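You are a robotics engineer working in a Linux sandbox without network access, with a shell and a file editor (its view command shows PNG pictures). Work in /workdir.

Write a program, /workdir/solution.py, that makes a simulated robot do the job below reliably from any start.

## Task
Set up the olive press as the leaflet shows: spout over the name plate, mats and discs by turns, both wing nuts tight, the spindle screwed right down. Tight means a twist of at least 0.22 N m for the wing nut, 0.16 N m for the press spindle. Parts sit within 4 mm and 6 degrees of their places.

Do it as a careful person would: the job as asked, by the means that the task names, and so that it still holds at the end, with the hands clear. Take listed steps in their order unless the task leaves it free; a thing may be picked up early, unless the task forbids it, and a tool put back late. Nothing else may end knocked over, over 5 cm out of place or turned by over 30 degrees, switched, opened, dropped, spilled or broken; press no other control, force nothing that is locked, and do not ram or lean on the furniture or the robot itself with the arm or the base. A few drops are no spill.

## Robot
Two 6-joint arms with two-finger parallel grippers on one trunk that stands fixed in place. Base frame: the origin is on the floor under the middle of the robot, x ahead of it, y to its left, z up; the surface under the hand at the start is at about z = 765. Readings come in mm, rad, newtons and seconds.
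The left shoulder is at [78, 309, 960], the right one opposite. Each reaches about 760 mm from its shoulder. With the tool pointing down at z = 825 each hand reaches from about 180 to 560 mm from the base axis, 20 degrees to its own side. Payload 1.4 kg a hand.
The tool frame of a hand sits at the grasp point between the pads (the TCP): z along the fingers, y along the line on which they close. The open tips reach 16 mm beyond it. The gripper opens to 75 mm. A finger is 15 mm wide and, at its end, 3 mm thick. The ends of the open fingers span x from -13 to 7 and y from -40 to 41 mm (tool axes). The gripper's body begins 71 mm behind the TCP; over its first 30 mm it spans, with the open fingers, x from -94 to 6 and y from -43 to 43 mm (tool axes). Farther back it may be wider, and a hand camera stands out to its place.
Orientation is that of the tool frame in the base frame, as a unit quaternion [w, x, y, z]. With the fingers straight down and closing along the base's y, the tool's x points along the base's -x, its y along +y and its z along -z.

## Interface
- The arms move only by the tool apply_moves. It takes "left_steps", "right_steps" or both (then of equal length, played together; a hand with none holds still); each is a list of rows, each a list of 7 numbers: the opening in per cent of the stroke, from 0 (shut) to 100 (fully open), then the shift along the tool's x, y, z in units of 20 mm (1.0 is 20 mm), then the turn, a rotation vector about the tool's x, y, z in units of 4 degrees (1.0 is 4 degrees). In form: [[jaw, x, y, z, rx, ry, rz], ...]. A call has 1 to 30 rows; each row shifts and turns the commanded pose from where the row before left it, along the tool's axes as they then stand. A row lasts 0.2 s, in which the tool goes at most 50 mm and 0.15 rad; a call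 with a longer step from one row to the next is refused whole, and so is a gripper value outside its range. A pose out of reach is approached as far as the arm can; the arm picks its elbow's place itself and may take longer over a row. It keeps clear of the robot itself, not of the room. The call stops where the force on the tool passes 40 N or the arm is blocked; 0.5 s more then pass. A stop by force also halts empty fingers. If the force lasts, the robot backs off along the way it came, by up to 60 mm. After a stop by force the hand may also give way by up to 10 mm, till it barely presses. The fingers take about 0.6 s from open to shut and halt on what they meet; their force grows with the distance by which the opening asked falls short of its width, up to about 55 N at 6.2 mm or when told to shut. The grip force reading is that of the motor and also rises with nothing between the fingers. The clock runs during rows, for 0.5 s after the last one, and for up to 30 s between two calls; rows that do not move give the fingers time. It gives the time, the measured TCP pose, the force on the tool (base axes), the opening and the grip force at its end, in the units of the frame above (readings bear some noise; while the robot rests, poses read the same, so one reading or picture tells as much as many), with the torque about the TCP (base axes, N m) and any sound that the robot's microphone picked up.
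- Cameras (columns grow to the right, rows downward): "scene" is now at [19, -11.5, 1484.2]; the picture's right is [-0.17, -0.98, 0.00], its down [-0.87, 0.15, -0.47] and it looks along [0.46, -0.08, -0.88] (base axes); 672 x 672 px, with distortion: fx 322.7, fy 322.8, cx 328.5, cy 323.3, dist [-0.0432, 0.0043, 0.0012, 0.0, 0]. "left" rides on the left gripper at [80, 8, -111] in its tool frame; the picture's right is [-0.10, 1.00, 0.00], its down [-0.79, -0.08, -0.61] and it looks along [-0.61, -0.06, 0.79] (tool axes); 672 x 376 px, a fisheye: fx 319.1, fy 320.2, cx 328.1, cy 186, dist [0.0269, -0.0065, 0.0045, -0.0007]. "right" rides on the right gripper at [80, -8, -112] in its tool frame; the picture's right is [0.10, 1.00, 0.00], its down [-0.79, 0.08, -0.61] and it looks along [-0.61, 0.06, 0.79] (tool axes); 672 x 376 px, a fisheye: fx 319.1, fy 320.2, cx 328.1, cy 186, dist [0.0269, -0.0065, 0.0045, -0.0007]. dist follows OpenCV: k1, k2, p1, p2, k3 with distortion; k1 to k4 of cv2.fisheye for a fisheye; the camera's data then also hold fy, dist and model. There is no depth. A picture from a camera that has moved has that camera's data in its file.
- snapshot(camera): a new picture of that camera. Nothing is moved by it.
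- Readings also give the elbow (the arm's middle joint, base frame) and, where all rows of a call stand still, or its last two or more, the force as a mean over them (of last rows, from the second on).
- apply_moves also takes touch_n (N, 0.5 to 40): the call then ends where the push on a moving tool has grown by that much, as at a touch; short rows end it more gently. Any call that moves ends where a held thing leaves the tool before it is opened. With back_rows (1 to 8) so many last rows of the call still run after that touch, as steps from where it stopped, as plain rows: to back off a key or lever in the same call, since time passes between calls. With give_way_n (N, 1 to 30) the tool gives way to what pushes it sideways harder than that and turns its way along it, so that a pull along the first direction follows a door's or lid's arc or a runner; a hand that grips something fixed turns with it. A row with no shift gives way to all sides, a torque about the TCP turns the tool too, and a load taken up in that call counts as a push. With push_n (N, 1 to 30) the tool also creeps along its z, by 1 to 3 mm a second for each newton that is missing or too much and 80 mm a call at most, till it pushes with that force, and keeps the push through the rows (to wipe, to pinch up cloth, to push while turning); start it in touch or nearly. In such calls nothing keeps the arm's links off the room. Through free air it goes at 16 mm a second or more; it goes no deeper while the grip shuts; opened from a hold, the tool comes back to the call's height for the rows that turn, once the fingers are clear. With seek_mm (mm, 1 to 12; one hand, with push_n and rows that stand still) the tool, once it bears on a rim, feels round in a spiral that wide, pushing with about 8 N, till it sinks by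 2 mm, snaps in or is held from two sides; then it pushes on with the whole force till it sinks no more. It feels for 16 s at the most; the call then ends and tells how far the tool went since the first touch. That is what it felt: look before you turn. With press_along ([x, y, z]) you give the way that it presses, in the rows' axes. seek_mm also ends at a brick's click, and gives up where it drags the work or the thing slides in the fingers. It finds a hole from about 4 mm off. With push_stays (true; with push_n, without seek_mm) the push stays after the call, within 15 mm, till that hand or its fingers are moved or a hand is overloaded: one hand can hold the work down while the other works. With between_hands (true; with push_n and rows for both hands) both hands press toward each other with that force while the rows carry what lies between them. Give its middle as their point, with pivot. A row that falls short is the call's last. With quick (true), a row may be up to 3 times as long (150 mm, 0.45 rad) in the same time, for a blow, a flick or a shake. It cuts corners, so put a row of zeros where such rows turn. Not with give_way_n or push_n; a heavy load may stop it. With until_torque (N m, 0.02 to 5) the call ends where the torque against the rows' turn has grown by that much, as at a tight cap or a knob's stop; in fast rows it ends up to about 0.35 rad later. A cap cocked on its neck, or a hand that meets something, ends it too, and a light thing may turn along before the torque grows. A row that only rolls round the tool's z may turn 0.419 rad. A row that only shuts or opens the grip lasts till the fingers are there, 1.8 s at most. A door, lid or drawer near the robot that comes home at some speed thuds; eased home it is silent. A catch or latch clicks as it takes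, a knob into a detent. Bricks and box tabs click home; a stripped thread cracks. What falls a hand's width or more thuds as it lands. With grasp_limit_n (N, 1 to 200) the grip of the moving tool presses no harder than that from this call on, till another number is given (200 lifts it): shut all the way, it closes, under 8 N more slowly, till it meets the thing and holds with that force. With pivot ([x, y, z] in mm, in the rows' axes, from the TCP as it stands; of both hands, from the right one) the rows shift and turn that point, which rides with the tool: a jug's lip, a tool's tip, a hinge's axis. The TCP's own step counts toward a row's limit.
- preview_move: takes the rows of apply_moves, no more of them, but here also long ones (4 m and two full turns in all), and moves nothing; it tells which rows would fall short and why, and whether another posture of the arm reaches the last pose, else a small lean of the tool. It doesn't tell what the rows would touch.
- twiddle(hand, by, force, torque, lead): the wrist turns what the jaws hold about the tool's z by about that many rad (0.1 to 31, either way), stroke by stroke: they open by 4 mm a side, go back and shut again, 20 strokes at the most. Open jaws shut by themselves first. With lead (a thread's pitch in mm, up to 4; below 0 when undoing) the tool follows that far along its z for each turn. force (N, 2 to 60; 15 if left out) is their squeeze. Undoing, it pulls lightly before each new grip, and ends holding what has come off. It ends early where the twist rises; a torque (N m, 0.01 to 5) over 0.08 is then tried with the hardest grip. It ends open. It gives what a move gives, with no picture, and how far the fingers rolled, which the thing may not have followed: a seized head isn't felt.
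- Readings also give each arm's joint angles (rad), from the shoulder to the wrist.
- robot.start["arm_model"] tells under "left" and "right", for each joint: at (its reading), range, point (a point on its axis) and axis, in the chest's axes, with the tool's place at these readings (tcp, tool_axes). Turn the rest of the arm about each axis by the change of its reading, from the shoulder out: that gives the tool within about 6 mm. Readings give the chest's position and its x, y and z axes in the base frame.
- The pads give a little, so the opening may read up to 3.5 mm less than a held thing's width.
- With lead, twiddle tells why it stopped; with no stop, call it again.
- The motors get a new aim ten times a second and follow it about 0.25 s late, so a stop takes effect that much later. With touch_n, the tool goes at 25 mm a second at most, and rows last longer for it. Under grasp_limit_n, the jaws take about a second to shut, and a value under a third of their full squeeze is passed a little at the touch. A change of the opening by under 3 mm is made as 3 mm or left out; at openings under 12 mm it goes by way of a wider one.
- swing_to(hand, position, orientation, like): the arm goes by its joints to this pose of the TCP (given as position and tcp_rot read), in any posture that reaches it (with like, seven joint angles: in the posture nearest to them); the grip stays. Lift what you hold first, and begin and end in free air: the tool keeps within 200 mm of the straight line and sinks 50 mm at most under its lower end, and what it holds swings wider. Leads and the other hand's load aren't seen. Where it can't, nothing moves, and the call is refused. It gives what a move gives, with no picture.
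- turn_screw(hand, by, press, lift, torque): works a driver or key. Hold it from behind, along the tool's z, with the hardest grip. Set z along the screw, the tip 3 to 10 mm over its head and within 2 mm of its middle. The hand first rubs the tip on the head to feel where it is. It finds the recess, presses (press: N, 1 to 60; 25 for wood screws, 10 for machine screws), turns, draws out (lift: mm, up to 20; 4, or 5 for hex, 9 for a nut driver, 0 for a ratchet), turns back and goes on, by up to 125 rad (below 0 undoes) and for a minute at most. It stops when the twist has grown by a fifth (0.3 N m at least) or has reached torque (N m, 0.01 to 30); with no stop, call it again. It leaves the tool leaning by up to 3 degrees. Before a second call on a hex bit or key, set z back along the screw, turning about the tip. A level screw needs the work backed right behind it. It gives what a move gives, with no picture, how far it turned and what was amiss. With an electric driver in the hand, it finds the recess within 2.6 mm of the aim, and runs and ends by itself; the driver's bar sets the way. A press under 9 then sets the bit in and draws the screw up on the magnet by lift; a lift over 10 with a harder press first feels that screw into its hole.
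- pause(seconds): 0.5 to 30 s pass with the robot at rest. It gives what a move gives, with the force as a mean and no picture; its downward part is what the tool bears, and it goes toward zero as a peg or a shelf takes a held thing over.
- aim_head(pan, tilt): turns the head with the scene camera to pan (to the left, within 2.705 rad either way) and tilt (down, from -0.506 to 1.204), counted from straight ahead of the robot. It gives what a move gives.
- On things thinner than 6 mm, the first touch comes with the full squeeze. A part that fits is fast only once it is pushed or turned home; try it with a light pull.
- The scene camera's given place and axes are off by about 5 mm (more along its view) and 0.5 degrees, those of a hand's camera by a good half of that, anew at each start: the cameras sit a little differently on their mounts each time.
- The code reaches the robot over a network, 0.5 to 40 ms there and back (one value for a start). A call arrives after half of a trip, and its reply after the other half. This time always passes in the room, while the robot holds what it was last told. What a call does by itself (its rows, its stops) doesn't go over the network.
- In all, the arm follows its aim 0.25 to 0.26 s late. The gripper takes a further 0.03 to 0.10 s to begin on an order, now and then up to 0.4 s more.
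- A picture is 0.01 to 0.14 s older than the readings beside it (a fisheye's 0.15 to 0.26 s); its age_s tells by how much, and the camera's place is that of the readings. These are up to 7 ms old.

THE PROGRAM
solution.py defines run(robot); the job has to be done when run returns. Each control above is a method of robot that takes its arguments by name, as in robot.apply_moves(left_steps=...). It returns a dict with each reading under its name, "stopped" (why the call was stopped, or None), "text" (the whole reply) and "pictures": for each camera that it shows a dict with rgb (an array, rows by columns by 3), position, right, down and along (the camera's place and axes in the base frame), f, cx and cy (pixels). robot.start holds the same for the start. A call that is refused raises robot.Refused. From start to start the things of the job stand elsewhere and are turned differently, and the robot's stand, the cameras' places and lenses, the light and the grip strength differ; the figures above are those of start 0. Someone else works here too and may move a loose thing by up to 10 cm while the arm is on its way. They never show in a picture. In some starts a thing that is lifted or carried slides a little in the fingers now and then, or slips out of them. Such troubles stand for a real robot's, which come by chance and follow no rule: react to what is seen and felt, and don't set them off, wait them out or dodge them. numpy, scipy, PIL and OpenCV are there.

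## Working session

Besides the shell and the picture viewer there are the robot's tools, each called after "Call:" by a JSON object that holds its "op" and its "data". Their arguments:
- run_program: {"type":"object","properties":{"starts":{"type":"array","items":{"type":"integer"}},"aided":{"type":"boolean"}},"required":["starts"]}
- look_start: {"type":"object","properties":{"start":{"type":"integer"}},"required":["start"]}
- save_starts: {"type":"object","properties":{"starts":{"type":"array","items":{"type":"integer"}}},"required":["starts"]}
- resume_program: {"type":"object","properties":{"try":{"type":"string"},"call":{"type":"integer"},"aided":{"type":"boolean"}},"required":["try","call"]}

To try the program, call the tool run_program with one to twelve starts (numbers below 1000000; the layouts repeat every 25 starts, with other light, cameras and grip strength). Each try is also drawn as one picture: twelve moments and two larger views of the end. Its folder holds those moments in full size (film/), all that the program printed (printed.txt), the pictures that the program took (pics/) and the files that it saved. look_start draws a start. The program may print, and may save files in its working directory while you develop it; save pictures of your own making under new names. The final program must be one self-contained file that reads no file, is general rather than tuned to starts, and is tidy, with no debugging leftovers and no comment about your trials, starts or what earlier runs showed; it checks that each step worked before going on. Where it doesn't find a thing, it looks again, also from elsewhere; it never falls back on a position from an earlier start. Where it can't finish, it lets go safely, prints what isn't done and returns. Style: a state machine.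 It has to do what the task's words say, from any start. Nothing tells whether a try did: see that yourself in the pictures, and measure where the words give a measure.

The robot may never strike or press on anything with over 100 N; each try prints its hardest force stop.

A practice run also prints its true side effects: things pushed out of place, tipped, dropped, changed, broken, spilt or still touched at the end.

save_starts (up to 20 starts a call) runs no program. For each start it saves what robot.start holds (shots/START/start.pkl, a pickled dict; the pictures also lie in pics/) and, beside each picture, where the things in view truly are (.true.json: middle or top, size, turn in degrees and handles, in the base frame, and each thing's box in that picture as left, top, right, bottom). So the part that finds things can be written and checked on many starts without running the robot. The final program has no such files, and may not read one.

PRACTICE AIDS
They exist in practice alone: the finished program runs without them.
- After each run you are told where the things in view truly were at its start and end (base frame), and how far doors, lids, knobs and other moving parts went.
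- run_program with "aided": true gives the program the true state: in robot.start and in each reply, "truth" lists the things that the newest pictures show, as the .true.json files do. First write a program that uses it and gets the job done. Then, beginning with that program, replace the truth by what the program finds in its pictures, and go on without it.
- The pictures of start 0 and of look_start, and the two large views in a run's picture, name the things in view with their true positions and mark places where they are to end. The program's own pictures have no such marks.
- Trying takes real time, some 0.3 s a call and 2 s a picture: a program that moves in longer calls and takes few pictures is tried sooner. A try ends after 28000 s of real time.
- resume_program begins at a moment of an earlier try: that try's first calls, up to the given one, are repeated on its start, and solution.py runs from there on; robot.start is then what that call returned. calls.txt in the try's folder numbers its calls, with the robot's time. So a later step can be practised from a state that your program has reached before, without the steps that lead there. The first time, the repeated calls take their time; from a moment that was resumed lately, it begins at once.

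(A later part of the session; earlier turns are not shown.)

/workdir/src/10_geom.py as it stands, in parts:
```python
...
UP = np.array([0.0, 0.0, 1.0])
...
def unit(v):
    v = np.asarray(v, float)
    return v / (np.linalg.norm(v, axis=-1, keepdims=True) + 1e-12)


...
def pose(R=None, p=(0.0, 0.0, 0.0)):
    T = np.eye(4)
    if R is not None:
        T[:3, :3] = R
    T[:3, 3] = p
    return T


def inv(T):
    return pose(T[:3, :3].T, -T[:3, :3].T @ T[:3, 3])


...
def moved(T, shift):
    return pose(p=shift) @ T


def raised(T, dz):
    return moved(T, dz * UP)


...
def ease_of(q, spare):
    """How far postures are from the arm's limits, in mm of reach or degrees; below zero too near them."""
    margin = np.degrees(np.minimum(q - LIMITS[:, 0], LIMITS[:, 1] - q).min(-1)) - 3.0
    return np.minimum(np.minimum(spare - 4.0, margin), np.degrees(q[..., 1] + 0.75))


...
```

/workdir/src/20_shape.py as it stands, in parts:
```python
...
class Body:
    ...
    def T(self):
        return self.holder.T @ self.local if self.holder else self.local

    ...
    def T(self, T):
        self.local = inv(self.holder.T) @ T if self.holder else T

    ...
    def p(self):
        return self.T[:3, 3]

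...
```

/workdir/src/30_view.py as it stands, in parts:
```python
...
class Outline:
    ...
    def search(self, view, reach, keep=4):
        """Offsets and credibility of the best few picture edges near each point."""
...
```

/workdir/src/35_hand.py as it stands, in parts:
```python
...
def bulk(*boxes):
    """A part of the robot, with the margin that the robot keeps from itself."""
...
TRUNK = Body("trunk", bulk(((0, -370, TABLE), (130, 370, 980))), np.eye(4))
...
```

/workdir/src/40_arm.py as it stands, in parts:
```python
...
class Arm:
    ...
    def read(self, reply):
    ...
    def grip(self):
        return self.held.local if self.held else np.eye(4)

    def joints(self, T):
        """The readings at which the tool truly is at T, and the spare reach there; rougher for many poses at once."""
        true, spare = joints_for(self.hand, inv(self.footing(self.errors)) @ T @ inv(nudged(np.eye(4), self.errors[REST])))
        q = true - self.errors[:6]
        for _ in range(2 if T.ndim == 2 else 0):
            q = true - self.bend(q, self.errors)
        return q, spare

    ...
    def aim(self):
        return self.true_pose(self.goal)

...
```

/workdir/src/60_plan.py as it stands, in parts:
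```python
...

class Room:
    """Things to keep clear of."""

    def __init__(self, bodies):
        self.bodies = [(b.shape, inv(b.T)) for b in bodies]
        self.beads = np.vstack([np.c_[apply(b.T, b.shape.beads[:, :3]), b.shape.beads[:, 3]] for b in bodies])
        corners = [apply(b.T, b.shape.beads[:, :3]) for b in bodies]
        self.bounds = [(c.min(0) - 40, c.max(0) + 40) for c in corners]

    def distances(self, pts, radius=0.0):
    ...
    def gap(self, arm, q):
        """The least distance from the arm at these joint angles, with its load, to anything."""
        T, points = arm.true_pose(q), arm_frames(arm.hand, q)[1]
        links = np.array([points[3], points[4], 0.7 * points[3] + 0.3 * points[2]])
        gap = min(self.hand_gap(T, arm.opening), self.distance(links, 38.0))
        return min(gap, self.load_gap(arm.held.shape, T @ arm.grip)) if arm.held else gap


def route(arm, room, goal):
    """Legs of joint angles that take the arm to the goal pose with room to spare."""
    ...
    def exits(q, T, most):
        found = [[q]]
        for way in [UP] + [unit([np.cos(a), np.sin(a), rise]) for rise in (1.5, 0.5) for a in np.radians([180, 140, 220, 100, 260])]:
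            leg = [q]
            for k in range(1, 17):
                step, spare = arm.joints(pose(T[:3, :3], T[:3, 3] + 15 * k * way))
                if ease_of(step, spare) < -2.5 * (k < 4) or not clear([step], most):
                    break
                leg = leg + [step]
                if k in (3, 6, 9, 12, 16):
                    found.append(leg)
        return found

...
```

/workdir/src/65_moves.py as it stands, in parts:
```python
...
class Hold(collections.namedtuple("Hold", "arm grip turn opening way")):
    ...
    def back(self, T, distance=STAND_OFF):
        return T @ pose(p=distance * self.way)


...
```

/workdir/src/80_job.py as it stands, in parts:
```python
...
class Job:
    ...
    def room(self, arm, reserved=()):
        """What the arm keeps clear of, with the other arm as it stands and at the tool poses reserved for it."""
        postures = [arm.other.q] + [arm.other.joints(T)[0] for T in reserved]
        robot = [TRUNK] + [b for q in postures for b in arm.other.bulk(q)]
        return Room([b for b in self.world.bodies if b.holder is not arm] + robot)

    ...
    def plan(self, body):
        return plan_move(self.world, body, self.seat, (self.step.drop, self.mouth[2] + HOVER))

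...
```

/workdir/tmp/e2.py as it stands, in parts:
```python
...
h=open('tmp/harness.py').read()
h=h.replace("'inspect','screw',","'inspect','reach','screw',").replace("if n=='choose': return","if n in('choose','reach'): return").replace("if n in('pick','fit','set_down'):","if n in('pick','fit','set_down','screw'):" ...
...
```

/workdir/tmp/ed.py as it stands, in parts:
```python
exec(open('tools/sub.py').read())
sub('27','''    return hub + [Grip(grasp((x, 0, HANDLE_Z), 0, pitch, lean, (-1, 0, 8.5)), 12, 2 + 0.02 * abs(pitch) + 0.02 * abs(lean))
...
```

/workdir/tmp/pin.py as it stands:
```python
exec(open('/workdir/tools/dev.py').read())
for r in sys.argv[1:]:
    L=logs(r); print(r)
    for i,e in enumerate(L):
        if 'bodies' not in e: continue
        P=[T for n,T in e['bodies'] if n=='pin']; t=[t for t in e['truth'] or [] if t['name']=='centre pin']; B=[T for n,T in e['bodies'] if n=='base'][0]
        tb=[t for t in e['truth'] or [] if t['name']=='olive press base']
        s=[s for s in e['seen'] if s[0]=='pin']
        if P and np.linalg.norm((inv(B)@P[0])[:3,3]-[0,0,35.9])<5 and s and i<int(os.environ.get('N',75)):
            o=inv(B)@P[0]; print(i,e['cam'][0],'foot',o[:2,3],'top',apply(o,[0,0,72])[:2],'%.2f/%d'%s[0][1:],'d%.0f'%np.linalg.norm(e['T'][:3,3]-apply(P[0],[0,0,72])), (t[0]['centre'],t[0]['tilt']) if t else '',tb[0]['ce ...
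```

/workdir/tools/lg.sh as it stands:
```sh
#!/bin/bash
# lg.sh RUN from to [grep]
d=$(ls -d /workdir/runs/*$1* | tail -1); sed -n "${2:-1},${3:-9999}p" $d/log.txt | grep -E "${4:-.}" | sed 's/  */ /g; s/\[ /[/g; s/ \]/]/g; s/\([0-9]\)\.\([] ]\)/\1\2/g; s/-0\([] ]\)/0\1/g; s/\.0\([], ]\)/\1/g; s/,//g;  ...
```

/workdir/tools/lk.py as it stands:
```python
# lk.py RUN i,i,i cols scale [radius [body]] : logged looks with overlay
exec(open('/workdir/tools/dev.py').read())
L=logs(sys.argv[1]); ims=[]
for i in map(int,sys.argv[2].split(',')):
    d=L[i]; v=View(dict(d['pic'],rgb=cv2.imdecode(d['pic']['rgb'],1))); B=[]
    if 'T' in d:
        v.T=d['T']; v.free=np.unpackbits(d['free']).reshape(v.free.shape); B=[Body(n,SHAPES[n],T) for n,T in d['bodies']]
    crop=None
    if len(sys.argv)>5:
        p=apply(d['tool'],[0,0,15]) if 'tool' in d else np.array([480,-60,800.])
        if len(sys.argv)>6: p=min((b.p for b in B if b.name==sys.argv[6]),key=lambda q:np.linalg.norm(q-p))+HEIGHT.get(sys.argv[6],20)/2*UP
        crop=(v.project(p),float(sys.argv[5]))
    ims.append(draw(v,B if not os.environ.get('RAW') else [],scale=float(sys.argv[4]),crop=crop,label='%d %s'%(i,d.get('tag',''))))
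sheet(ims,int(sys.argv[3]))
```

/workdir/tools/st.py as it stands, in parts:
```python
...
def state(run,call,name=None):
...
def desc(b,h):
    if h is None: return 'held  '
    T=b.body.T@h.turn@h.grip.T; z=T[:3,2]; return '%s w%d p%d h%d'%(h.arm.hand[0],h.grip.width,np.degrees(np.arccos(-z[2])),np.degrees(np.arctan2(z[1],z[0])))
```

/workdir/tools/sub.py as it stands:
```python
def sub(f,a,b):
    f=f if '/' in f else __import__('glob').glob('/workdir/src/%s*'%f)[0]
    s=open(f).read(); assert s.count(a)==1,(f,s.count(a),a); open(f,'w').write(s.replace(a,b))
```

```bash
cd /workdir && f(){ awk -v a=$2 -v b=$3 '$1>=a && $1<=b' runs/$1/trace.txt | sed "s/{'grasp_limit_n': \([0-9]*\)}/g\1/; s/{'until_torque.*}/UT/; s/, / /g; s/<screw//; s/  */ /g" | cut -c1-140; }; f 034_start109 980 999; echo; f 034_start142 1232 1237; f 034_start142 1249 1253; echo; f 034_start141 1120 1131; W=120 tools/lg.sh 034_start141 438 476; grep -n RSS runs/034_start115/trace.txt | tr '\n' ' '
```

```text
980 r set_jaws<close_on rows1 g22 pos[509.9 -139.4 933.9] open 18.8 grip 19 F[-2.3 0.6 -0.2] tz 0.03
981 r wind rows28 UT pos[509.3 -138.7 933.9] open 19.0 grip 20 F[-2.1 -0.7 -1.2] tz -0.04
982 r set_jaws<tighten rows1 g200 pos[509.1 -137.8 934.0] open 18.5 grip 55 F[-3.4 -0.8 -0.7] tz 0.10
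983 r wind<tighten rows4 pos[508.7 -137.9 934.5] open 18.5 grip 55 F[4.2 -1.0 2.1] tz 0.28
984 r wind<tighten rows2 pos[508.7 -137.8 934.5] open 18.6 grip 55 F[3.5 -0.5 1.5] tz 0.26
985 r wind<tighten rows3 pos[508.6 -137.8 934.5] open 19.0 grip 55 F[4.1 0.1 0.8] tz 0.42
986 r wind<tighten rows2 pos[508.5 -137.9 934.5] open 19.0 grip 55 F[2.3 -0.4 0.5] tz 0.36
987 r wind<tighten rows2 pos[508.4 -137.9 934.5] open 19.1 grip 55 F[2.8 -0.5 0.5] tz 0.32
988 r wind<tighten rows2 pos[508.3 -137.7 934.4] open 19.4 grip 56 F[0.6 -0.4 -1.2] tz 0.35
989 r wind<tighten rows2 pos[508.4 -137.3 934.7] open 19.4 grip 55 F[2.7 -0.6 0.9] tz 0.29
990 r wind<tighten rows2 pos[508.2 -137.3 934.6] open 19.7 grip 55 F[3.2 -0.3 -0.1] tz 0.28
991 r wind<tighten rows2 pos[508.3 -137.1 934.7] open 19.8 grip 55 F[2.5 -0.1 1.7] tz 0.24
992 r wind<tighten rows3 pos[508.2 -136.8 934.8] open 19.7 grip 55 F[3.2 -0.3 1.1] tz 0.20
993 r wind<tighten rows3 pos[507.8 -136.9 935.5] open 19.4 grip 55 F[6.4 1.3 0.8] tz 0.22
994 r wind<tighten rows3 pos[507.9 -137.9 935.5] open 19.0 grip 55 F[5.5 0.8 2.5] tz 0.05
995 r wind<tighten rows4 pos[507.5 -136.3 935.2] open 18.4 grip 55 F[1.6 -0.5 1.3] tz 0.08
996 r wind<tighten rows4 pos[507.5 -136.1 935.3] open 18.5 grip 55 F[2.2 -1.8 1.1] tz 0.46
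997 r wind<tighten rows2 pos[507.4 -136.1 935.4] open 18.7 grip 55 F[-0.2 -1.9 -1.9] tz 0.45
998 r wind<tighten rows2 pos[507.0 -136.0 935.5] open 18.8 grip 55 F[4.9 -0.9 0.4] tz 0.83
999 r let_go rows4 pos[506.8 -136.2 935.3] open 35.8 grip 0 F[-0.3 0.0 -0.5] tz 0.00

1232 r set_jaws<close_on rows1 g22 pos[512.7 -64.8 939.7] open 23.0 grip 20 F[1.2 -0.3 0.6] tz 0.04
1233 r wind rows23 UT pos[508.8 -62.0 943.0] open 23.0 grip 19 F[0.7 1.1 1.6] tz -0.08
1234 r set_jaws<tighten rows1 g200 pos[508.6 -62.0 942.9] open 22.7 grip 53 F[2.2 1.4 1.1] tz -0.17
1235 r wind<tighten rows4 pos[508.6 -61.2 944.0] open 22.7 grip 54 F[-1.7 -3.3 -0.8] tz 0.24
1236 r wind<tighten rows2 pos[508.6 -60.7 944.5] open 22.7 grip 53 F[-3.0 -5.4 -2.0] tz 0.31
1237 r let_go rows4 pos[508.8 -60.5 943.4] open 39.8 grip 0 F[-0.2 -0.2 -0.4] tz -0.02
1249 l set_jaws<close_on rows1 g22 pos[507.1 -59.0 944.2] open 23.0 grip 22 F[3.3 -2.0 0.5] tz -0.01
1250 l wind rows13 UT pos[506.9 -58.7 943.3] open 23.0 grip 22 F[-1.3 1.6 -0.6] tz -0.13
1251 l set_jaws<tighten rows1 g200 pos[506.8 -58.8 943.5] open 22.7 grip 54 F[0.0 0.6 0.4] tz 0.01
1252 l wind<tighten rows4 pos[507.7 -57.9 942.8] open 22.9 grip 54 F[-6.6 1.1 0.4] tz 0.89
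1253 l let_go rows4 pos[507.6 -58.0 943.3] open 39.8 grip 0 F[-0.7 0.2 -0.1] tz 0.02

1120 r line<close_on rows11 pos[551.6 -93.4 937.2] open 35.5 grip 0 F[-1.2 -0.7 -0.8] tz 0.01
1121 r set_jaws<close_on rows1 g22 pos[553.0 -93.5 938.3] open 18.7 grip 18 F[-6.4 -1.1 -0.1] tz -0.08
1122 r wind rows22 UT pos[547.0 -86.2 939.3] open 18.7 grip 18 F[1.0 0.8 1.8] tz 0.00
1123 r set_jaws<tighten rows1 g200 pos[546.6 -85.7 939.1] open 18.4 grip 60 F[-1.1 -0.5 0.7] tz 0.13
1124 r wind<tighten rows4 pos[546.5 -84.2 938.8] open 18.4 grip 60 F[-2.1 -3.8 0.0] tz 0.22
1125 r wind<tighten rows3 pos[546.5 -83.7 938.9] open 18.5 grip 60 F[1.2 -1.3 0.4] tz 0.28
1126 r wind<tighten rows2 pos[546.7 -83.5 938.7] open 18.5 grip 60 F[-1.5 -3.0 0.0] tz 0.33
1127 r wind<tighten rows2 pos[546.5 -83.0 938.7] open 18.9 grip 60 F[-1.2 -3.5 1.1] tz 0.36
1128 r wind<tighten rows2 pos[546.1 -82.7 938.4] open 19.1 grip 60 F[-2.1 -4.4 -0.3] tz 0.27
1129 r wind<tighten rows2 pos[546.1 -82.0 938.3] open 19.4 grip 60 F[-2.2 -3.1 -0.6] tz 0.27
1130 r wind<tighten rows2 pos[545.8 -81.2 938.5] open 19.6 grip 60 F[3.4 1.2 0.3] tz 0.18
1131 r let_go rows4 pos[544.6 -81.1 935.1] open 35.6 grip 0 F[0.8 1.2 -0.4] tz 0.01
 STOP 1122 stopped in row 17 (right hand): the torque grew by the amount asked; the commanded pose is now the measured o
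 wind r 6 tz 0.22 open 18.4
 wind r 5 tz 0.28 open 18.5
 wind r 4 tz 0.33 open 18.5
 wind r 3 tz 0.36 open 18.9
 wind r 2 tz 0.27 open 19.1
 wind r 4 tz 0.27 open 19.4
 wind r 4 tz 0.18 open 19.6
 [148]l nut 0.52/53 d0.3/15.6 [551 -90.5 916.2] y-42 t0.5 T [553 -89] z917 y-42 t0 LOW leaflet 0.21/60
 [149]l nut 0.59/58 d0.6/1.3 [550.8 -89.9 916.1] y-44 t0.2 T [553 -89] z917 y-42 t0
1141 4477s SCREW nut left w19 o35 p55 h-20
 closed 18.9 miss [0.9 1.3 2]
 wind l 46 tz 0.20 open 18.9
 [150]r nut 0.61/61 d0.5/45.3 [550.9 -90.2 916.3] y136 t0.8 T [553 -89] z917 y-42 t0 LOW leaflet 0.10/75
 [151]r nut 0.66/63 d0.9/3.3 [550.4 -91.2 916.5] y-41 t0.3 T [553 -89] z917 y-42 t0 LOW leaflet 0.17/85
1157 4526s SCREW nut right w41 o57 p50 h47
 closed 40.3 miss [-0.8 1.8 0.6]
 STOP 1162 stopped in row 18 (right hand): the held thing left the tool; the commanded pose is now the measured one
 [152]r nut 0.41/56 d0.3/5.3 [550.9 -90.2 916.2] y54 t1.3 T [553 -89] z917 y-42 t0 LOW leaflet 0.09/71
1168 4589s SCREW nut right w19 o35 p55 h72
Setback with the nut: something is in the fingers' way.
1172 4635s RECOVER nut 
 STOP 1174 stopped in row 3 (right hand): the held thing left the tool; the commanded pose is now the measured one
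Setback with the nut: stopped in row 3 (right hand): the held thing left the tool; the commanded pose is now the measure
1174 4644s RECOVER nut 
 [153]r nut 0.40/54 d0.1/4.5 [550.9 -90.6 916.3] y59 t0.3 T [553 -89] z917 y-42 t0 LOW leaflet 0.20/84
1177 4648s SCREW nut right w19 o35 p45 h77
 STOP 1181 stopped in row 10 (right hand): the held thing left the tool; the commanded pose is now the measured one
Setback with the nut: stopped in row 10 (right hand): the held thing left the tool; the commanded pose is now the measur
1181 4689s RECOVER nut 
 [154]r nut 0.30/54 d0.1/20 [550.9 -90.4 916.3] y39 t0 T [553 -89] z917 y-42 t0 LOW leaflet 0.13/72
 [155]r nut 0.62/64 d0.1/80 [550.9 -90.5 916.3] y-41 t0.1 T [553 -89] z917 y-42 t0 LOW leaflet 0.14/72
 [156]l nut 0.61/55 d0.2/2.2 [550.8 -90.5 916.3] y-44 t0.3 T [553 -89] z917 y-42 t0
1190 4712s SCREW nut left w19 o35 p54 h-19
 closed 18.7 miss [1.2 1.7 0.2]
 STOP 1194 stopped in row 3 (left hand): the torque grew by the amount asked; the commanded pose is now the measured one
 wind l 6 tz 0.49 open 18.7
1198 4745s PICK spindle right w24 o40 p55 h84
 [157]r spindle 0.72/96 d0.7/0.4 [578.3 -201 772.6] y99 t0.3 T [581 -200] z773 y-81 t0 LOW leaflet 0.17/103
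58:RSS 411 MB 86:RSS 411 MB 114:RSS 411 MB 150:RSS 411 MB 180:RSS 411 MB 205:RSS 411 MB 226:RSS 411 MB 253:RSS 411 MB 304:RSS 411 MB 330:RSS 411 MB 626:RSS 411 MB 880:RSS 411 MB 
```

```bash
cd /workdir && W=130 tools/lg.sh 034_start118 1 46 | grep -v found; echo; W=130 tools/lg.sh 034_start108 24 48; echo;  W=130 tools/lg.sh 034_start141 150 168; for d in runs/034* runs/033*; do python - $d <<'E'
import sys,re
L=open(sys.argv[1]+'/log.txt').read().split('\n')
for i,l in enumerate(L):
    m=re.search(r'SCREW nut (\w)\w+ w19 o\d+ p(\d+) h(-?\d+)',l)
    if m and 'torque grew' in L[i+2]:
        y=int(re.search(r'\] y(-?\d+)',L[i-1]).group(1)); t=[]
        for k in L[i+3:]:
            if 'wind' not in k: break
            t.append(k.split()[4][1:] if k.split()[4][0]=='0' else k.split()[4])
        print((int(m.group(3))-y+90)%180-90,'p'+m.group(2),*t[:9],end=' | ')
E
done
```

```text
0 0s SURVEY pan 
 [1]r base 0.62/87 tray 0.56/98 tray 0.59/135 
 [2]r base 0.55/128 tray 0.49/89 tray 0.81/139 
 [3]l base 0.69/109 tray 0.79/127 tray 0.67/96 LOW leaflet 0.18/25
 [4]l base 0.59/127 tray 0.82/138 tray 0.50/87 
20 34s LOCATE pan 
 [5]r base 0.61/291 tray 0.74/115 tray 0.64/127 
25 212s LOCATE pan 
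25 217s PICK pan left w58 o74 p30 h12
 [6]l pan 0.67/287 d0.1/1.3 [341.2 234.6 773.7] y71 t0.1 T [339 225] z773 y-18 t0
 closed 54.7 miss [-0.1 -0.5 0.8]
 [7]l pan 0.67/227 d3.7/6.2 [346.2 235.3 798.5] y77 t0.2 T [345 225] z798 y-11 t0
37 248s CARRY pan 
Setback with the pan: no free way for the left arm.
37 249s RECOVER pan 
37 249s CARRY pan 
Setback with the pan: no free way for the left arm.
37 250s RECOVER pan 
37 250s CARRY pan 
39 261s SET_DOWN pan left w56 o64 p30 h14
 [8]l pan 0.70/228 d2.6/0.6 [326.6 -66.8 793.6] y80 t0.5 T [326 -78] z793 y-8 t1
 SHORT 41 nd out of reach approached as far as the arm can: row 8 (row 8: the arm would meet the robot's body; short by 4 mm and 0
Setback with the pan: the left arm fell short.
41 267s RECOVER pan 
41 267s CARRY pan 
44 279s SET_DOWN pan left w56 o64 p30 h-123
 [9]l pan 0.68/227 d1.8/0.8 [328.8 -72.9 801.8] y-61 t1.9 T [322 -58] z798 y-149 t2
 [10]l pan 0.76/276 d2.0/1.9 [330.6 -71.9 765.7] y-59 t0.2 T [324 -56] z765 y-148 t0
49 291s PICK pan right w58 o74 p15 h-43
 [11]r pan 0.83/277 d1.0/0.7 [331.4 -72.2 765.2] y-58 t0.1 T [324 -56] z765 y-148 t0
 closed 54.9 miss [-1.9 0.7 1.2]
 [12]r pan 0.71/240 d2.5/8.7 [333.5 -75.8 787] y-67 t0.4 T [328 -59] z786 y-157 t0
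60 316s CARRY pan 

 [7]l pan 0.67/281 d0.4/2.1 [351.4 252 773.8] y69 t0.1 T [350 234] z773 y-20 t0
 closed 54.8 miss [1.3 -1 1.3]
 [8]l pan 0.66/232 d1.3/4.5 [353.9 249.9 798.3] y73 t0.3 T [353 231] z798 y-15 t0
42 246s CARRY pan 
 STOP 44 stopped in row 4 (left hand): the held thing left the tool; the commanded pose is now the measured one
Setback with the pan: stopped in row 4 (left hand): the held thing left the tool; the commanded pose is now the measured one.
44 251s RECOVER pan 
45 252s LOCATE pan 
 [9]l base 0.66/120 tray 0.80/178 tray 0.59/90 
49 257s LOCATE pan 
 found pan [343.7 246.4 773.7] y78 t0.2
49 259s PICK pan left w58 o74 p30 h18
 [10]l pan 0.69/280 d0.6/1.7 [343.9 247 773.6] y76 t0.1 T [344 228] z773 y-13 t0
 closed 54.8 miss [0.9 -0.5 1.1]
 [11]l pan 0.67/227 d3.4/5.7 [345.7 247.5 797.6] y82 t0.3 T [347 229] z797 y-6 t0
60 287s CARRY pan 
Setback with the pan: no free way for the left arm.
60 288s RECOVER pan 
60 288s CARRY pan 
62 298s SET_DOWN pan left w56 o64 p30 h15
 [12]l pan 0.73/228 d1.8/0.4 [328 -44.2 792.5] y80 t0.3 T [329 -64] z792 y-8 t0 LOW leaflet 0.15/37
 [13]l pan 0.79/277 d1.0/0.6 [327.9 -46.3 765.6] y80 t0.1 T [328 -66] z765 y-9 t0
67 312s PICK pan right w58 o74 p15 h95
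 [14]r pan 0.81/273 d1.1/0.8 [327.4 -47.3 765.7] y81 t0.1 T [328 -66] z765 y-9 t0
 closed 55.9 miss [0.6 -0.5 1.6]

 [68]r beam 0.50/72 d1.4/1 [386.9 -49.5 788.5] y60 t2 T [390 -48] z788 y-29 t1
343 1066s CARRY beam 
345 1069s SET_DOWN beam right w33 o49 p31 h-30
 [69]r beam 0.53/72 d0.3/0.5 [386.3 -47.7 793.9] y60 t0.7 T [389 -47] z793 y-29 t1
 [70]r beam 0.83/106 d1.3/1.2 [385.7 -46.2 765.4] y60 t1.2 T [388 -45] z765 y-29 t0
350 1079s PICK beam right w32 o48 p50 h-31
Setback with the beam: no free way for the right arm.
351 1080s RECOVER beam 
351 1080s PICK beam right w32 o48 p50 h-31
Setback with the beam: no free way for the right arm.
351 1080s RECOVER beam 
351 1080s PICK beam right w32 o48 p30 h-32
 [71]r beam 0.85/106 d0.5/0.5 [385.3 -46.4 765.2] y60 t1.6 T [388 -45] z765 y-29 t0
 closed 31.7 miss [0.7 0.2 1]
 [72]r beam 0.58/75 d3.8/4.3 [384.7 -45.5 784.4] y60 t4.7 T [388 -45] z788 y-29 t0
359 1094s CARRY beam 
363 1120s FIT beam right w33 o49 p35 h91
 [73]r beam 0.68/75 d1.1/0.8 [549.5 -13.5 940.9] y-180 t0.8 T [550 -13] z936 y91 t5
 [74]l beam 0.78/71 d2.0/3.6 [549.8 -14.1 942.8] y-180 t4.2 T [550 -13] z936 y91 t5
-25 p55 .16 .37 .45 .47 | 21 p25 .17 .24 .29 .47 | -23 p50 .20 .67 | 23 p40 .28 .26 .42 .36 .32 .35 .29 .28 .24 | -18 p55 .19 .27 .47 | 24 p25 .35 .34 .44 .51 | 23 p45 .34 .32 .40 .49 | 22 p25 .38 .48 | -24 p55 .56 | 23 p35 .25 .52 | 25 p45 .22 .28 .32 .35 .33 .27 .38 | 22 p45 .39 .30 .22 .35 .31 .26 .27 .38 .36 | -23 p55 .22 .52 | 26 p55 .22 .28 .33 .36 .27 .27 .18 | 25 p54 .49 | -24 p55 .48 | 23 p50 .24 .31 .62 | 24 p45 .20 .68 | -23 p50 .23 .71 | -24 p35 .33 .40 .49 | 22 p45 .25 .39 .38 .42 .52 | 19 p25 .30 .46 .69 | 26 p45 .14 .17 .20 .19 .26 .54 | 22 p45 .20 .60 | 24 p45 .46 .31 .62 | -25 p50 .51 | 23 p45 .21 .33 .34 .62 | 23 p35 .19 .29 .37 |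 22 p50 .53 | -24 p55 .53 | 23 p35 .37 .30 .40 .63 | -26 p55 .28 .31 .78 | 24 p35 .28 .38 .47 | -25 p55 .25 .27 .37 .40 .48 | -23 p55 .20 .49 | 24 p45 .27 .33 .41 .70 | 24 p25 .51 | 
```

```bash
cd /workdir && cat tools/st.py; cat > tmp/nw.py <<'E'
exec(open('/workdir/tools/st.py').read())
E
sed -n '1,200p' src/35_hand.py
```

```text
# state(RUN, call[, name]) -> Job, offline
exec(open('/workdir/tools/dev.py').read())
import io,zlib
class FakeRobot:
    class Refused(Exception): pass
def state(run,call,name=None):
    d=sorted(glob.glob('/workdir/runs/*%s*/'%run))[-1]; S=pickle.load(open(d+'states.pkl','rb')); k=min((k for k in S if not name or k[1]==name),key=lambda k:abs(k[0]-call))
    class U(pickle.Unpickler):
        def persistent_load(s,i): return FakeRobot if i[0]=='r' else None if i[0]=='n' else {'g':globals(),'s':SHAPES,'t':TRAYS}[i[0]][i[1]]
    job=Job.__new__(Job); job.__dict__.update(U(io.BytesIO(zlib.decompress(S[k]))).load()); a,b=job.world.arms; a.other,b.other=b,a
    for x in(a,b): x.__dict__.setdefault('mishaps',[])
    job.__dict__.setdefault('regrip',False)
    if 'berth' not in job.__dict__ and job.__dict__.get('target') is not None and job.hold: job.berth=type('B',(),dict(body=Body('x',None,job.__dict__['target']@inv(job.hold.turn))))
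    job.key=k; return job
def desc(b,h):
    if h is None: return 'held  '
    T=b.body.T@h.turn@h.grip.T; z=T[:3,2]; return '%s w%d p%d h%d'%(h.arm.hand[0],h.grip.width,np.degrees(np.arccos(-z[2])),np.degrees(np.arctan2(z[1],z[0])))


# ------------------------------------------------------------------ the gripper

STROKE = 75.0
FINGER = (((7, -6), (0, 3), 13.5), ((7, -34), (0, 8.5), -16.0), ((7.5, -65), (2, 23.5), -54.0), ((7, -70), (3, 24), -72.0))


def finger_corners(opening):
    """The corners of the convex pieces of both fingers, in the tool's frame."""
    pieces = []
    for side in (1, -1):
        cuts = [[(x, side * (opening / 2 + y), z) for x in xs for y in ys] for xs, ys, z in FINGER]
        pieces += [np.array(a + b) for a, b in zip(cuts, cuts[1:])]
    return pieces


def block_corners(xs, ys, zs):
    return np.array([(x, y, z) for x in xs for y in ys for z in zs], float)


class Hull:
    """The whole hand at one opening, as convex pieces."""

    def __init__(self, opening):
        ring = [(29 * np.cos(a) - 44, 29 * np.sin(a)) for a in np.arange(8) * np.pi / 4]
        pieces = finger_corners(opening) + [
            block_corners((6, -94), (-43, 43), (-63, -90)), block_corners((72, 106), (-22, 22), (-104, -140)),
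            block_corners((-20, 80), (-12, 12), (-110, -128)), np.array([(x, y, z) for x, y in ring for z in (-86, -196)])]
        for side in (1, -1):
            pieces.append(np.array([(x, side * (opening / 2 + y), z) for x, z, ys in (
                (-47, -32, (2, 5)), (-47, -72, (2, 23)), (-94, -57, (2, 16)), (-94, -72, (2, 16))) for y in ys]))
        self.pieces, self.corners = pieces, np.unique(np.vstack(pieces), axis=0)
        planes = [np.unique(ConvexHull(p).equations.round(4), axis=0) for p in pieces]
        self.planes, self.firsts = np.vstack(planes), np.cumsum([0] + [len(p) for p in planes[:-1]])

    def distance(self, pts):
        return np.maximum.reduceat(self.planes[:, :3] @ pts.T + self.planes[:, 3:], self.firsts).min(0)


hull_at = functools.lru_cache(None)(Hull)


def bulk(*boxes):
    """A part of the robot, with the margin that the robot keeps from itself."""
    s = Shape(20.0)
    for lo, hi in boxes:
        s.box(np.subtract(lo, 25), np.add(hi, 25))
        s.box_edges(np.subtract(lo, 25), np.add(hi, 25))
    return s


HAND_BULK = bulk(((-34, -47, -30), (8, 47, 14)), ((-94, -62, -90), (8, 62, -30)), ((-75, -32, -240), (106, 32, -90)))
FOREARM_BULK = bulk(((-45, -45, -40), (45, 45, FORE + 40)))
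TRUNK = Body("trunk", bulk(((0, -370, TABLE), (130, 370, 980))), np.eye(4))


def finger_edges():
    s = Shape()
    g = STROKE / 2
    for side in (1, -1):
        s.spacing = 3.0
        s.line((6.76, side * (g + 2.8), 10), (6.27, side * (g + 8.13), -16), (0, side, 0), hint=DARK, **PAINTED)
        s.line((6.27, side * (g + 8.84), -16), (7.49, side * (g + 23.17), -54), (0, side, 0), hint=DARK, **PAINTED)
        s.line((-9.71, side * g, 10), (-46.78, side * (g + 2.08), -32), (-1, 0, 1), hint=DARK, **PAINTED)
        s.spacing = 0.6
        s.line((5.76, side * (g - 0.3), 13.32), (6.76, side * (g + 1), 13.32), UP, hint=DARK, crease=6.0, **PAINTED)
    return s


def camera_mount(picture, tool):
    """The hand camera's true pose on the tool, from a picture of the open fingers."""
    view = View(picture)
    view.T = inv(tool) @ view.T
    cov = block_diag(spread(2.5, 2.5, 0.25, 0.25), FIXED)
    fit(view, [Body("fingers", finger_edges(), np.eye(4))], cov, reaches=(20, 12, 12, 6, 4, 3, 2, 2))
    return view.T
```

```bash
cd /workdir && cat > tmp/nw.py <<'E'
exec(open('/workdir/tools/st.py').read())
def why(job,arm,goal):
    bodies=[b for b in job.world.bodies if b.holder is not arm]+[TRUNK]+arm.other.bulk(arm.other.q)
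    def near(q): return min((round(Room([b]).gap(arm,q)),b.name) for b in bodies)
    q1=arm.joints(goal)[0]
    print(' other at',arm.other.T[:3,3],'start',arm.aim[:3,3],near(arm.goal),'goal',goal[:3,3],near(q1),'ease',ease_of(*arm.joints(goal)))
    for nm,T in(('start',arm.aim),('goal',goal)):
        print('  ',nm,[(round(float(ease_of(*arm.joints(raised(T,dz))))),*near(arm.joints(raised(T,dz))[0])) for dz in(0,15,30,45,60,90,135,180)])
    try: print(' ok',[len(x) for x in route(arm,job.room(arm),goal)])
    except Setback as e: print(' ',e)
for r,c in(('034_start118',37),('034_start108',60)):
    job=state(r,c,'carry'); arm=job.part.holder; cost,legs=job.plan(job.part); print(r,job.key,cost,[(desc(*a),desc(*b)) for a,b in legs])
    job.berth,job.hold=legs[0][1]; why(job,arm,raised(job.target,job.berth.rises[1])@inv(arm.grip))
job=state('034_start141',350,'pick'); h=job.hold; why(job,h.arm,h.back(job.part.T@h.turn@h.grip.T))
E
OMP_NUM_THREADS=1 python tmp/nw.py
```

```text
034_start118 (37, 'carry') 18.202128975972258 [('held  ', 'l w56 p30 h-66')]
 other at [ 256.8  -467.71  990.35] start [338.41 233.44 822.88] (19, 'disc') goal [506.61 -57.37 839.13] (5, 'base') ease 36.15205412840959
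   start [(24, 19, 'disc'), (26, 20, 'trunk'), (28, 20, 'trunk'), (30, 20, 'trunk'), (31, 20, 'trunk'), (28, 20, 'trunk'), (26, 26, 'trunk'), (26, 30, 'base')]
   goal [(36, 5, 'base'), (32, 7, 'base'), (28, 14, 'base'), (23, 21, 'base'), (18, 21, 'base'), (7, 24, 'base'), (-13, 29, 'base'), (-36, 30, 'base')]
  no free way for the left arm
034_start108 (60, 'carry') 18.00928168888212 [('held  ', 'l w56 p30 h-65')]
 other at [ 255.05 -464.03  990.35] start [342.38 246.54 823.05] (23, 'tray') goal [506.   -51.55 839.23] (6, 'base') ease 24.302685636153342
   start [(28, 23, 'tray'), (30, 26, 'trunk'), (32, 26, 'trunk'), (34, 26, 'trunk'), (36, 26, 'trunk'), (33, 26, 'trunk'), (31, 30, 'base'), (31, 30, 'base')]
   goal [(24, 6, 'base'), (21, 9, 'base'), (16, 16, 'base'), (12, 21, 'base'), (7, 21, 'base'), (-4, 24, 'base'), (-23, 23, 'base'), (-46, 30, 'base')]
  no free way for the left arm
 other at [255.29 464.89 990.64] start [311.52  -4.49 823.02] (11, 'trunk') goal [330.16 -13.08 823.06] (12, 'trunk') ease 24.707480472279066
   start [(33, 11, 'trunk'), (33, 11, 'trunk'), (33, 11, 'trunk'), (33, 10, 'trunk'), (30, 16, 'trunk'), (24, 25, 'trunk'), (15, 24, 'trunk'), (5, 27, 'trunk')]
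   goal [(25, 12, 'trunk'), (25, 12, 'trunk'), (25, 12, 'trunk'), (25, 12, 'trunk'), (25, 12, 'trunk'), (22, 12, 'trunk'), (12, 12, 'trunk'), (2, 12, 'trunk')]
  no free way for the right arm
```

```bash
cd /workdir && python - <<'E'
s=open('tmp/nw.py').read()
s=s.replace("    try: print(' ok'","""    print('  q',np.degrees(arm.goal).round(),np.degrees(q1).round(),[near(arm.goal+s*(q1-arm.goal)) for s in np.linspace(0,1,9)])
    for way in [unit([np.cos(a), np.sin(a), rise]) for rise in (1.5, 0.5) for a in np.radians([180, 140])]: print('  ',way,[(round(float(ease_of(*arm.joints(moved(goal,dz*way))))),*near(arm.joints(moved(goal,dz*way))[0])) for dz in(15,30,45,60,90,135,180,240)])
    try: print(' ok'""")
open('tmp/nw.py','w').write(s)
E
OMP_NUM_THREADS=1 python tmp/nw.py | grep -v '   start\|   goal' | sed "s/'//g; s/, / /g"
```

```text
034_start118 (37 carry) 18.202128975972258 [(held   l w56 p30 h-66)]
 other at [ 256.8  -467.71  990.35] start [338.41 233.44 822.88] (19 disc) goal [506.61 -57.37 839.13] (5 base) ease 36.15205412840959
  q [-19.  -3. 148.   4.  16.  23.] [-38.  54.  58.  35. -13. -29.] [(19 disc) (15 pin) (21 mat) (29 mat) (30 base) (-5 base) (-13 base) (-17 base) (5 base)]
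   [-0.55  0.    0.83] [(39 3 base) (42 7 base) (45 9 base) (46 12 base) (44 21 base) (39 30 base) (33 30 base) (24 30 base)]
   [-0.42  0.36  0.83] [(41 1 base) (45 0 base) (48 -2 base) (47 -2 base) (45 4 base) (40 13 base) (34 30 base) (25 30 base)]
   [-0.89  0.    0.45] [(45 1 base) (53 3 base) (54 7 base) (54 16 base) (55 30 base) (56 30 base) (55 30 base) (52 30 base)]
   [-0.69  0.57  0.45] [(47 -4 base) (53 -7 base) (54 -7 base) (55 -1 base) (56 12 base) (56 30 base) (54 30 base) (43 30 base)]
  no free way for the left arm
034_start108 (60 carry) 18.00928168888212 [(held   l w56 p30 h-65)]
 other at [ 255.05 -464.03  990.35] start [342.38 246.54 823.05] (23 tray) goal [506.   -51.55 839.23] (6 base) ease 24.302685636153342
  q [-16.   2. 144.   8.  15.  30.] [-36.  58.  52.  42. -15. -25.] [(23 tray) (12 pin) (19 mat) (26 mat) (21 base) (-5 base) (-9 base) (-17 base) (6 base)]
   [-0.55  0.    0.83] [(28 5 base) (31 8 base) (34 10 base) (36 13 base) (38 22 base) (34 30 base) (28 30 base) (19 30 base)]
   [-0.42  0.36  0.83] [(29 1 base) (34 1 base) (38 -1 base) (41 -1 base) (39 4 base) (35 13 base) (29 30 base) (20 30 base)]
   [-0.89  0.    0.45] [(33 2 base) (42 4 base) (48 8 base) (49 17 base) (50 30 base) (51 30 base) (50 30 base) (48 30 base)]
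   [-0.69  0.57  0.45] [(36 -3 base) (47 -6 base) (48 -7 base) (50 -1 base) (51 12 base) (51 30 base) (50 30 base) (46 30 base)]
  no free way for the left arm
 other at [255.29 464.89 990.64] start [311.52  -4.49 823.02] (11 trunk) goal [330.16 -13.08 823.06] (12 trunk) ease 24.707480472279066
  q [ 68.  38. 101.  44. -30.  82.] [ 62.  36.  99.  46. -49. -90.] [(11 trunk) (16 trunk) (21 trunk) (26 trunk) (-2 trunk) (-22 trunk) (-22 trunk) (-13 trunk) (12 trunk)]
   [-0.55  0.    0.83] [(23 4 trunk) (21 -5 trunk) (20 -13 trunk) (18 -21 trunk) (15 -38 trunk) (7 -59 trunk) (-5 -45 trunk) (-21 4 trunk)]
   [-0.42  0.36  0.83] [(23 6 trunk) (21 -1 trunk) (19 -7 trunk) (18 -13 trunk) (14 -26 trunk) (1 -45 trunk) (-13 -41 trunk) (-44 3 trunk)]
   [-0.89  0.    0.45] [(22 -1 trunk) (19 -15 trunk) (17 -28 trunk) (14 -42 trunk) (8 -68 trunk) (-1 -87 trunk) (-9 -84 trunk) (-19 -69 trunk)]
   [-0.69  0.57  0.45] [(22 2 trunk) (19 -8 trunk) (16 -19 trunk) (14 -29 trunk) (8 -50 trunk) (1 -80 trunk) (-12 -89 trunk) (-39 -73 trunk)]
  no free way for the right arm
```

```bash
cd /workdir && python - <<'E'
exec(open('tools/sub.py').read())
sub('60','''        for way in [UP] + [unit([np.cos(a), np.sin(a), rise]) for rise in (1.5, 0.5) for a in np.radians([180, 140, 220, 100, 260])]:
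            leg = [q]
            for k in range(1, 17):
                step, spare = arm.joints(pose(T[:3, :3], T[:3, 3] + 15 * k * way))''','''        for lift, way in EXITS:
            leg = [q]
            for k in range(1, 17):
                step, spare = arm.joints(moved(T, 15 * (min(k, lift) * UP + max(k - lift, 0) * way)))''')
sub('60','if k in (3, 6, 9, 12, 16):','if k in (3, 6, 9, 12, 16) and k > lift:')
sub('60','''class Room:
''','''# Ways out of a tight place: so many steps straight up, then on in this direction.
EXITS = [(0, UP)] + [(lift, unit([np.cos(a), np.sin(a), rise]))
                     for lift, rise in ((0, 1.5), (0, 0.5), (3, 0.3)) for a in np.radians([180, 140, 220, 100, 260, 0])]


class Room:
''')
E
time OMP_NUM_THREADS=1 python tmp/nw.py | grep ' ok\|no free'; n=$(grep -n 'FIT mat' runs/034_start118/log.txt | sed -n 2p | cut -d: -f1); W=140 tools/lg.sh 034_start118 $((n-4)) $((n+22)); n=$(grep -n 'FIT beam' runs/034_start128/log.txt | sed -n 1p | cut -d: -f1); W=140 tools/lg.sh 034_start128 $((n-4)) $((n+22))
```

```text
 ok [4, 6, 9]
 ok [4, 6, 9]
 ok [1, 6, 6]
 [36]r mat 0.79/158 d0.2/0.3 [428.2 123.1 785] y71 t0.7 T [430 127] z785 y-88 t0
 closed 59 miss [0 0.1 0.2]
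 [37]r mat 0.70/147 d0.8/1 [429 122.7 806.1] y71 t0.4 T [430 126] z806 y-88 t0
201 681s CARRY mat 
203 690s FIT mat right w61 o75 p25 h-9
 [38]r mat 0.67/147 d0.7/0.1 [509 -63.7 885.6] y-10 t0.3 T [509 -61] z886 y-169 t0 pin 0.24/19 [0.3 0.7]
 [39]l mat 0.53/22 d1.5/1.9 [508.6 -63.9 887.1] y-10 t1.7 T [509 -61] z886 y-169 t0 pin 0.60/24 [1.5 0.6]
 settle 4 lower False mouth [1.5 0.6 41.4] from [-0.2 -1 1.8] to [4.5 2.9 42.8]
 [40]r mat 0.65/147 d1.6/1.8 [510.7 -64.2 879.5] y-10 t2 T [512 -61] z878 y-169 t2 pin 0.26/16 [0.8 0.2]
 [41]l mat 0.50/25 d0.3/0.1 [510.5 -64.3 879.5] y-10 t2 T [512 -61] z878 y-169 t2 pin 0.60/17 [1.1 0.3]
 settle 4 lower False mouth [1.1 0.3 41.3] from [1.6 -2.5 3.6] to [6.3 1.4 40.9]
 [42]r mat 0.66/147 d1.5/0.1 [510.2 -64.4 881.4] y-10 t0.3 T [511 -62] z882 y-169 t0 pin 0.29/18 [0.9 0]
 [43]l mat 0.51/42 d0.5/0.2 [509.8 -64.5 881.6] y-10 t0.3 T [511 -62] z882 y-169 t0 pin 0.68/23 [3.4 0.7]
 settle 4 lower False mouth [3.4 0.2 41.3] from [-1.8 0.7 1.4] to [5.4 1.3 41.8]
 [44]r mat 0.65/147 d0.9/0.1 [512.7 -62.6 881.1] y-10 t0.2 T [513 -59] z881 y-169 t0 pin 0.43/18 [0.7 -1.9]
 [45]l mat 0.49/45 d0.4/0.1 [512.3 -62.6 881.1] y-10 t0.2 T [513 -59] z881 y-169 t0 pin 0.67/21 [6.4 -2.8]
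 settle 4 lower False mouth [6.8 -2.2 41.1] from [0.5 -1.4 2.7] to [7.9 -0.8 40.4]
 [46]r mat 0.67/147 d0.6/0.1 [515.7 -64.8 881.8] y-10 t0.3 T [517 -62] z882 y-169 t0 pin 0.49/21 [3 -5.5]
 [47]l mat 0.45/26 d0.3/0 [515.6 -64.9 882] y-10 t0.3 T [517 -62] z882 y-169 t0 pin 0.49/9 [3.6 -5.6]
 settle 4 lower False mouth [2.7 -5.8 41.2] from [1.1 -1.2 4.2] to [4.8 -0.1 41.2]
 [48]r mat 0.67/147 d1.1/0.1 [512.2 -68.5 881.3] y-10 t0.1 T [513 -66] z882 y-169 t0 pin 0.41/19 [2.1 1.1]
 [49]l mat 0.43/27 d0.2/0 [512.1 -68.6 881.5] y-10 t0 T [513 -66] z882 y-169 t0 pin 0.52/10 [9.1 0.4]
 settle 4 lower True mouth [10 -0.1 40.8] from [2.3 -0.9 4.4] to [-0.2 0.6 1.7]
283 978s INSPECT mat 
 [50]l mat 0.61/48 d1.8/0.8 [508.9 -62.5 829.2] y-10 t0.5 T [511 -60] z829 y-169 t0 pin 0.50/16 [0.2 0.4]
 [51]r mat 0.70/140 d0.6/0.5 [508.7 -63.1 829.1] y-10 t0.6 T [511 -60] z829 y-169 t0 pin 0.66/37 [0.4 0]
285 981s PICK disc left w59 o75 p29 h-89
 [54]r beam 0.55/83 d0.6/1.5 [260.1 -340.2 780.3] y178 t88.9 T [251 -340] z765 y-92 t90
 closed 19.6 miss [0.5 0.1 0.5]
 [55]r beam 0.45/61 d1.6/1.9 [259.7 -340.5 806.6] y177 t87.5 T [251 -340] z790 y-92 t90
290 930s CARRY beam 
293 958s FIT beam right w21 o37 p88 h-9
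 [56]r beam 0.70/61 d2.4/1.3 [511.5 -61.2 938.8] y1 t0.4 T [512 -62] z938 y91 t2
 [57]l beam 0.74/46 d2.5/2.1 [510.8 -63.6 938.4] y1 t1.8 T [512 -62] z938 y91 t2
 settle 3 lower False mouth [0 0 30] from [-0.3 0.3 3.3] to [1.1 -0.7 29]
 [58]r beam 0.71/61 d2.0/2.2 [510.2 -58.8 934.7] y1 t1.6 T [509 -58] z934 y90 t0
 [59]l beam 0.62/54 d0.6/0.6 [509.6 -58.8 934.4] y1 t1.2 T [509 -58] z934 y90 t0
 settle 4 lower False mouth [0 0 30] from [0.9 -0.3 3.6] to [1.1 -1.2 27.7]
 [60]r beam 0.69/61 d0.7/0.8 [510 -60.4 934.5] y0 t0.5 T [510 -60] z933 y89 t2
 [61]l beam 0.59/12 d0.1/0.1 [510 -60.4 934.4] y0 t0.5 T [510 -60] z933 y89 t2
 settle 4 lower False mouth [0.1 -0.5 30] from [0.2 -0.3 3.4] to [-0.4 0.4 28]
 [62]r beam 0.72/66 d0.5/0.3 [509.6 -59.6 936.2] y0 t0.2 T [509 -60] z935 y89 t2
 [63]l beam 0.66/11 d0.1/0.1 [509.6 -59.6 936.2] y0 t0.1 T [509 -60] z935 y89 t2
 settle 4 lower False mouth [0.5 0.6 30] from [-0.9 2.7 3.8] to [0.6 -0.7 28.9]
 [64]r beam 0.70/66 d0.3/0.2 [509.9 -59.3 933.9] y0 t0.3 T [509 -60] z933 y88 t2
 [65]l beam 0.66/51 d0.5/0.8 [509.4 -59.1 933.8] y-1 t0.7 T [509 -60] z933 y88 t2
 settle 4 lower False mouth [-0.8 -0.1 30] from [1.1 -0.4 4.3] to [0.5 -1.1 27.7]
 [66]r beam 0.64/61 d0.5/0.3 [509 -60 934] y0 t0.2 T [508 -60] z933 y89 t2
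 [67]l beam 0.63/55 d0.6/0.5 [508.4 -60.2 933.8] y0 t0.2 T [508 -60] z933 y89 t2
 settle 4 lower True mouth [0.9 -0.5 30] from [0.2 -0.6 2.8] to [1.3 0.3 1.4]
372 1293s INSPECT beam 
 [68]l beam 0.61/82 d2.0/0.7 [510 -59 896.5] y0 t0.6 T [511 -60] z897 y90 t0
 [69]r beam 0.68/76 d0.8/0.7 [510.1 -58.3 896.2] y0 t0.2 T [511 -60] z897 y90 t0 LOW leaflet 0.10/53
374 1296s PICK nut right w19 o35 p42 h46
real	0m3.748s
user	0m3.680s
sys	0m0.068s
```

```bash
cd /workdir && python tmp/pin.py 034_start118 | sed 's/  */ /g' | sed -n '8,32p'; for r in 108 109 115 123 128 141 142; do N=80 python tmp/pin.py 034_start$r | grep -o '\], [0-9]*)' | tr -d '],)\n'; echo; done; python tools/lk.py 034_start118 38,39,40,43,48,49 3 3 50 pin
```

```text
31 l foot [0.26 0.4 ] top [0.63 0.4 ] 0.62/29 d149 ([512.0, -60.0, 837.0], 0) [511.0, -60.0]
32 r foot [0.25 0.43] top [0.55 0.58] 0.53/21 d302 ([512.0, -60.0, 837.0], 0) [511.0, -60.0]
33 r foot [0.17 0.05] top [0.36 0.29] 0.43/7 d301 ([512.0, -65.0, 837.0], 8) [511.0, -60.0]
34 l foot [ 0.06 -0.22] top [-0.74 -0.69] 0.46/46 d139 ([512.0, -65.0, 837.0], 8) [511.0, -60.0]
38 r foot [0.26 0.39] top [0.28 0.66] 0.24/19 d155 ([512.0, -65.0, 837.0], 8) [511.0, -60.0]
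39 l foot [0.68 0.45] top [1.47 0.61] 0.60/24 d300 ([512.0, -65.0, 837.0], 8) [511.0, -60.0]
40 r foot [0.58 0.19] top [0.69 0.18] 0.26/16 d150 ([513.0, -65.0, 837.0], 9) [511.0, -60.0]
41 l foot [0.7 0.28] top [1.01 0.29] 0.60/17 d300 ([513.0, -65.0, 837.0], 9) [511.0, -60.0]
42 r foot [0.63 0.05] top [ 0.8 -0.05] 0.29/18 d152 ([515.0, -64.0, 837.0], 11) [511.0, -60.0]
43 l foot [0.97 0.27] top [3.29 0.69] 0.68/23 d250 ([515.0, -64.0, 837.0], 11) [511.0, -60.0]
44 r foot [0.43 0.26] top [ 0.6 -1.94] 0.43/18 d150 ([516.0, -64.0, 837.0], 11) [511.0, -60.0]
45 l foot [0.63 0.24] top [ 6.31 -2.78] 0.67/21 d255 ([516.0, -64.0, 837.0], 11) [511.0, -60.0]
46 r foot [ 0.57 -0.13] top [ 2.94 -5.52] 0.49/21 d150 ([516.0, -64.0, 837.0], 11) [511.0, -60.0]
47 l foot [ 0.48 -0.08] top [ 3.48 -5.65] 0.49/9 d301 ([516.0, -64.0, 837.0], 11) [511.0, -60.0]
48 r foot [0.55 0.35] top [2.03 1.09] 0.41/19 d151 ([517.0, -60.0, 837.0], 11) [511.0, -60.0]
49 l foot [0.64 0.45] top [9.03 0.42] 0.52/10 d296 ([517.0, -60.0, 837.0], 11) [511.0, -60.0]
50 l foot [-0.03 0.41] top [0.14 0.38] 0.50/16 d294 ([512.0, -60.0, 837.0], 0) [511.0, -60.0]
51 r foot [0.07 0.04] top [ 0.33 -0.06] 0.66/37 d147 ([512.0, -60.0, 837.0], 0) [511.0, -60.0]
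52 l foot [-0.12 0.02] top [-0.02 -0.07] 0.49/9 d418 ([512.0, -60.0, 837.0], 0) [511.0, -60.0]
54 l foot [0.72 0.02] top [ 1.25 -0.1 ] 0.57/21 d148 ([512.0, -60.0, 837.0], 0) [511.0, -60.0]
55 r foot [0.53 0.22] top [0.76 0.46] 0.61/17 d302 ([512.0, -60.0, 837.0], 0) [511.0, -60.0]
56 r foot [0.16 0.29] top [0.22 0.64] 0.52/14 d302 ([512.0, -60.0, 837.0], 1) [511.0, -60.0]
57 l foot [0.5 0.52] top [0.94 1.21] 0.48/32 d149 ([512.0, -60.0, 837.0], 1) [511.0, -60.0]
60 l foot [0.53 0.8 ] top [1.34 1.14] 0.73/18 d151 ([512.0, -60.0, 837.0], 1) [511.0, -60.0]
61 r foot [0.55 0.68] top [1.23 1.22] 0.43/17 d300 ([512.0, -60.0, 837.0], 1) [511.0, -60.0]
 0 0 0 0 0 0 0 0 0 0 0 0 0 0 0 0 0 0 0 0 0 0 0 0
 0 0 0 0 0 0 0 0 0 0 0 0 0 0 0 0 0 0 1 1 1 1 2 2 2 2
 1 1 0 0 0 0 0 0 0 0 0 0 0 0 0 0 0 0 0 0 0 0 0 0 0 0 0
 0 0 0 0 0 0 0 0 0 0 0 0 0 0 0 0 0 0 0 0 1 1 1 1 0 0 0 0
 0 0 0 0 0 0 0 0 0 0 0 0 0 0 0 0 0 0 1 1 1 1 2 2 2
 0 0 0 0 0 0 0 0 0 0 0 0 0 0 0 0 0 2 2 2 2 0 0 0
 0 0 0 0 0 0 0 0 0 0 0 0 0 0 0 0 0 0 0 0 0 0 0 0 0 0 0
```

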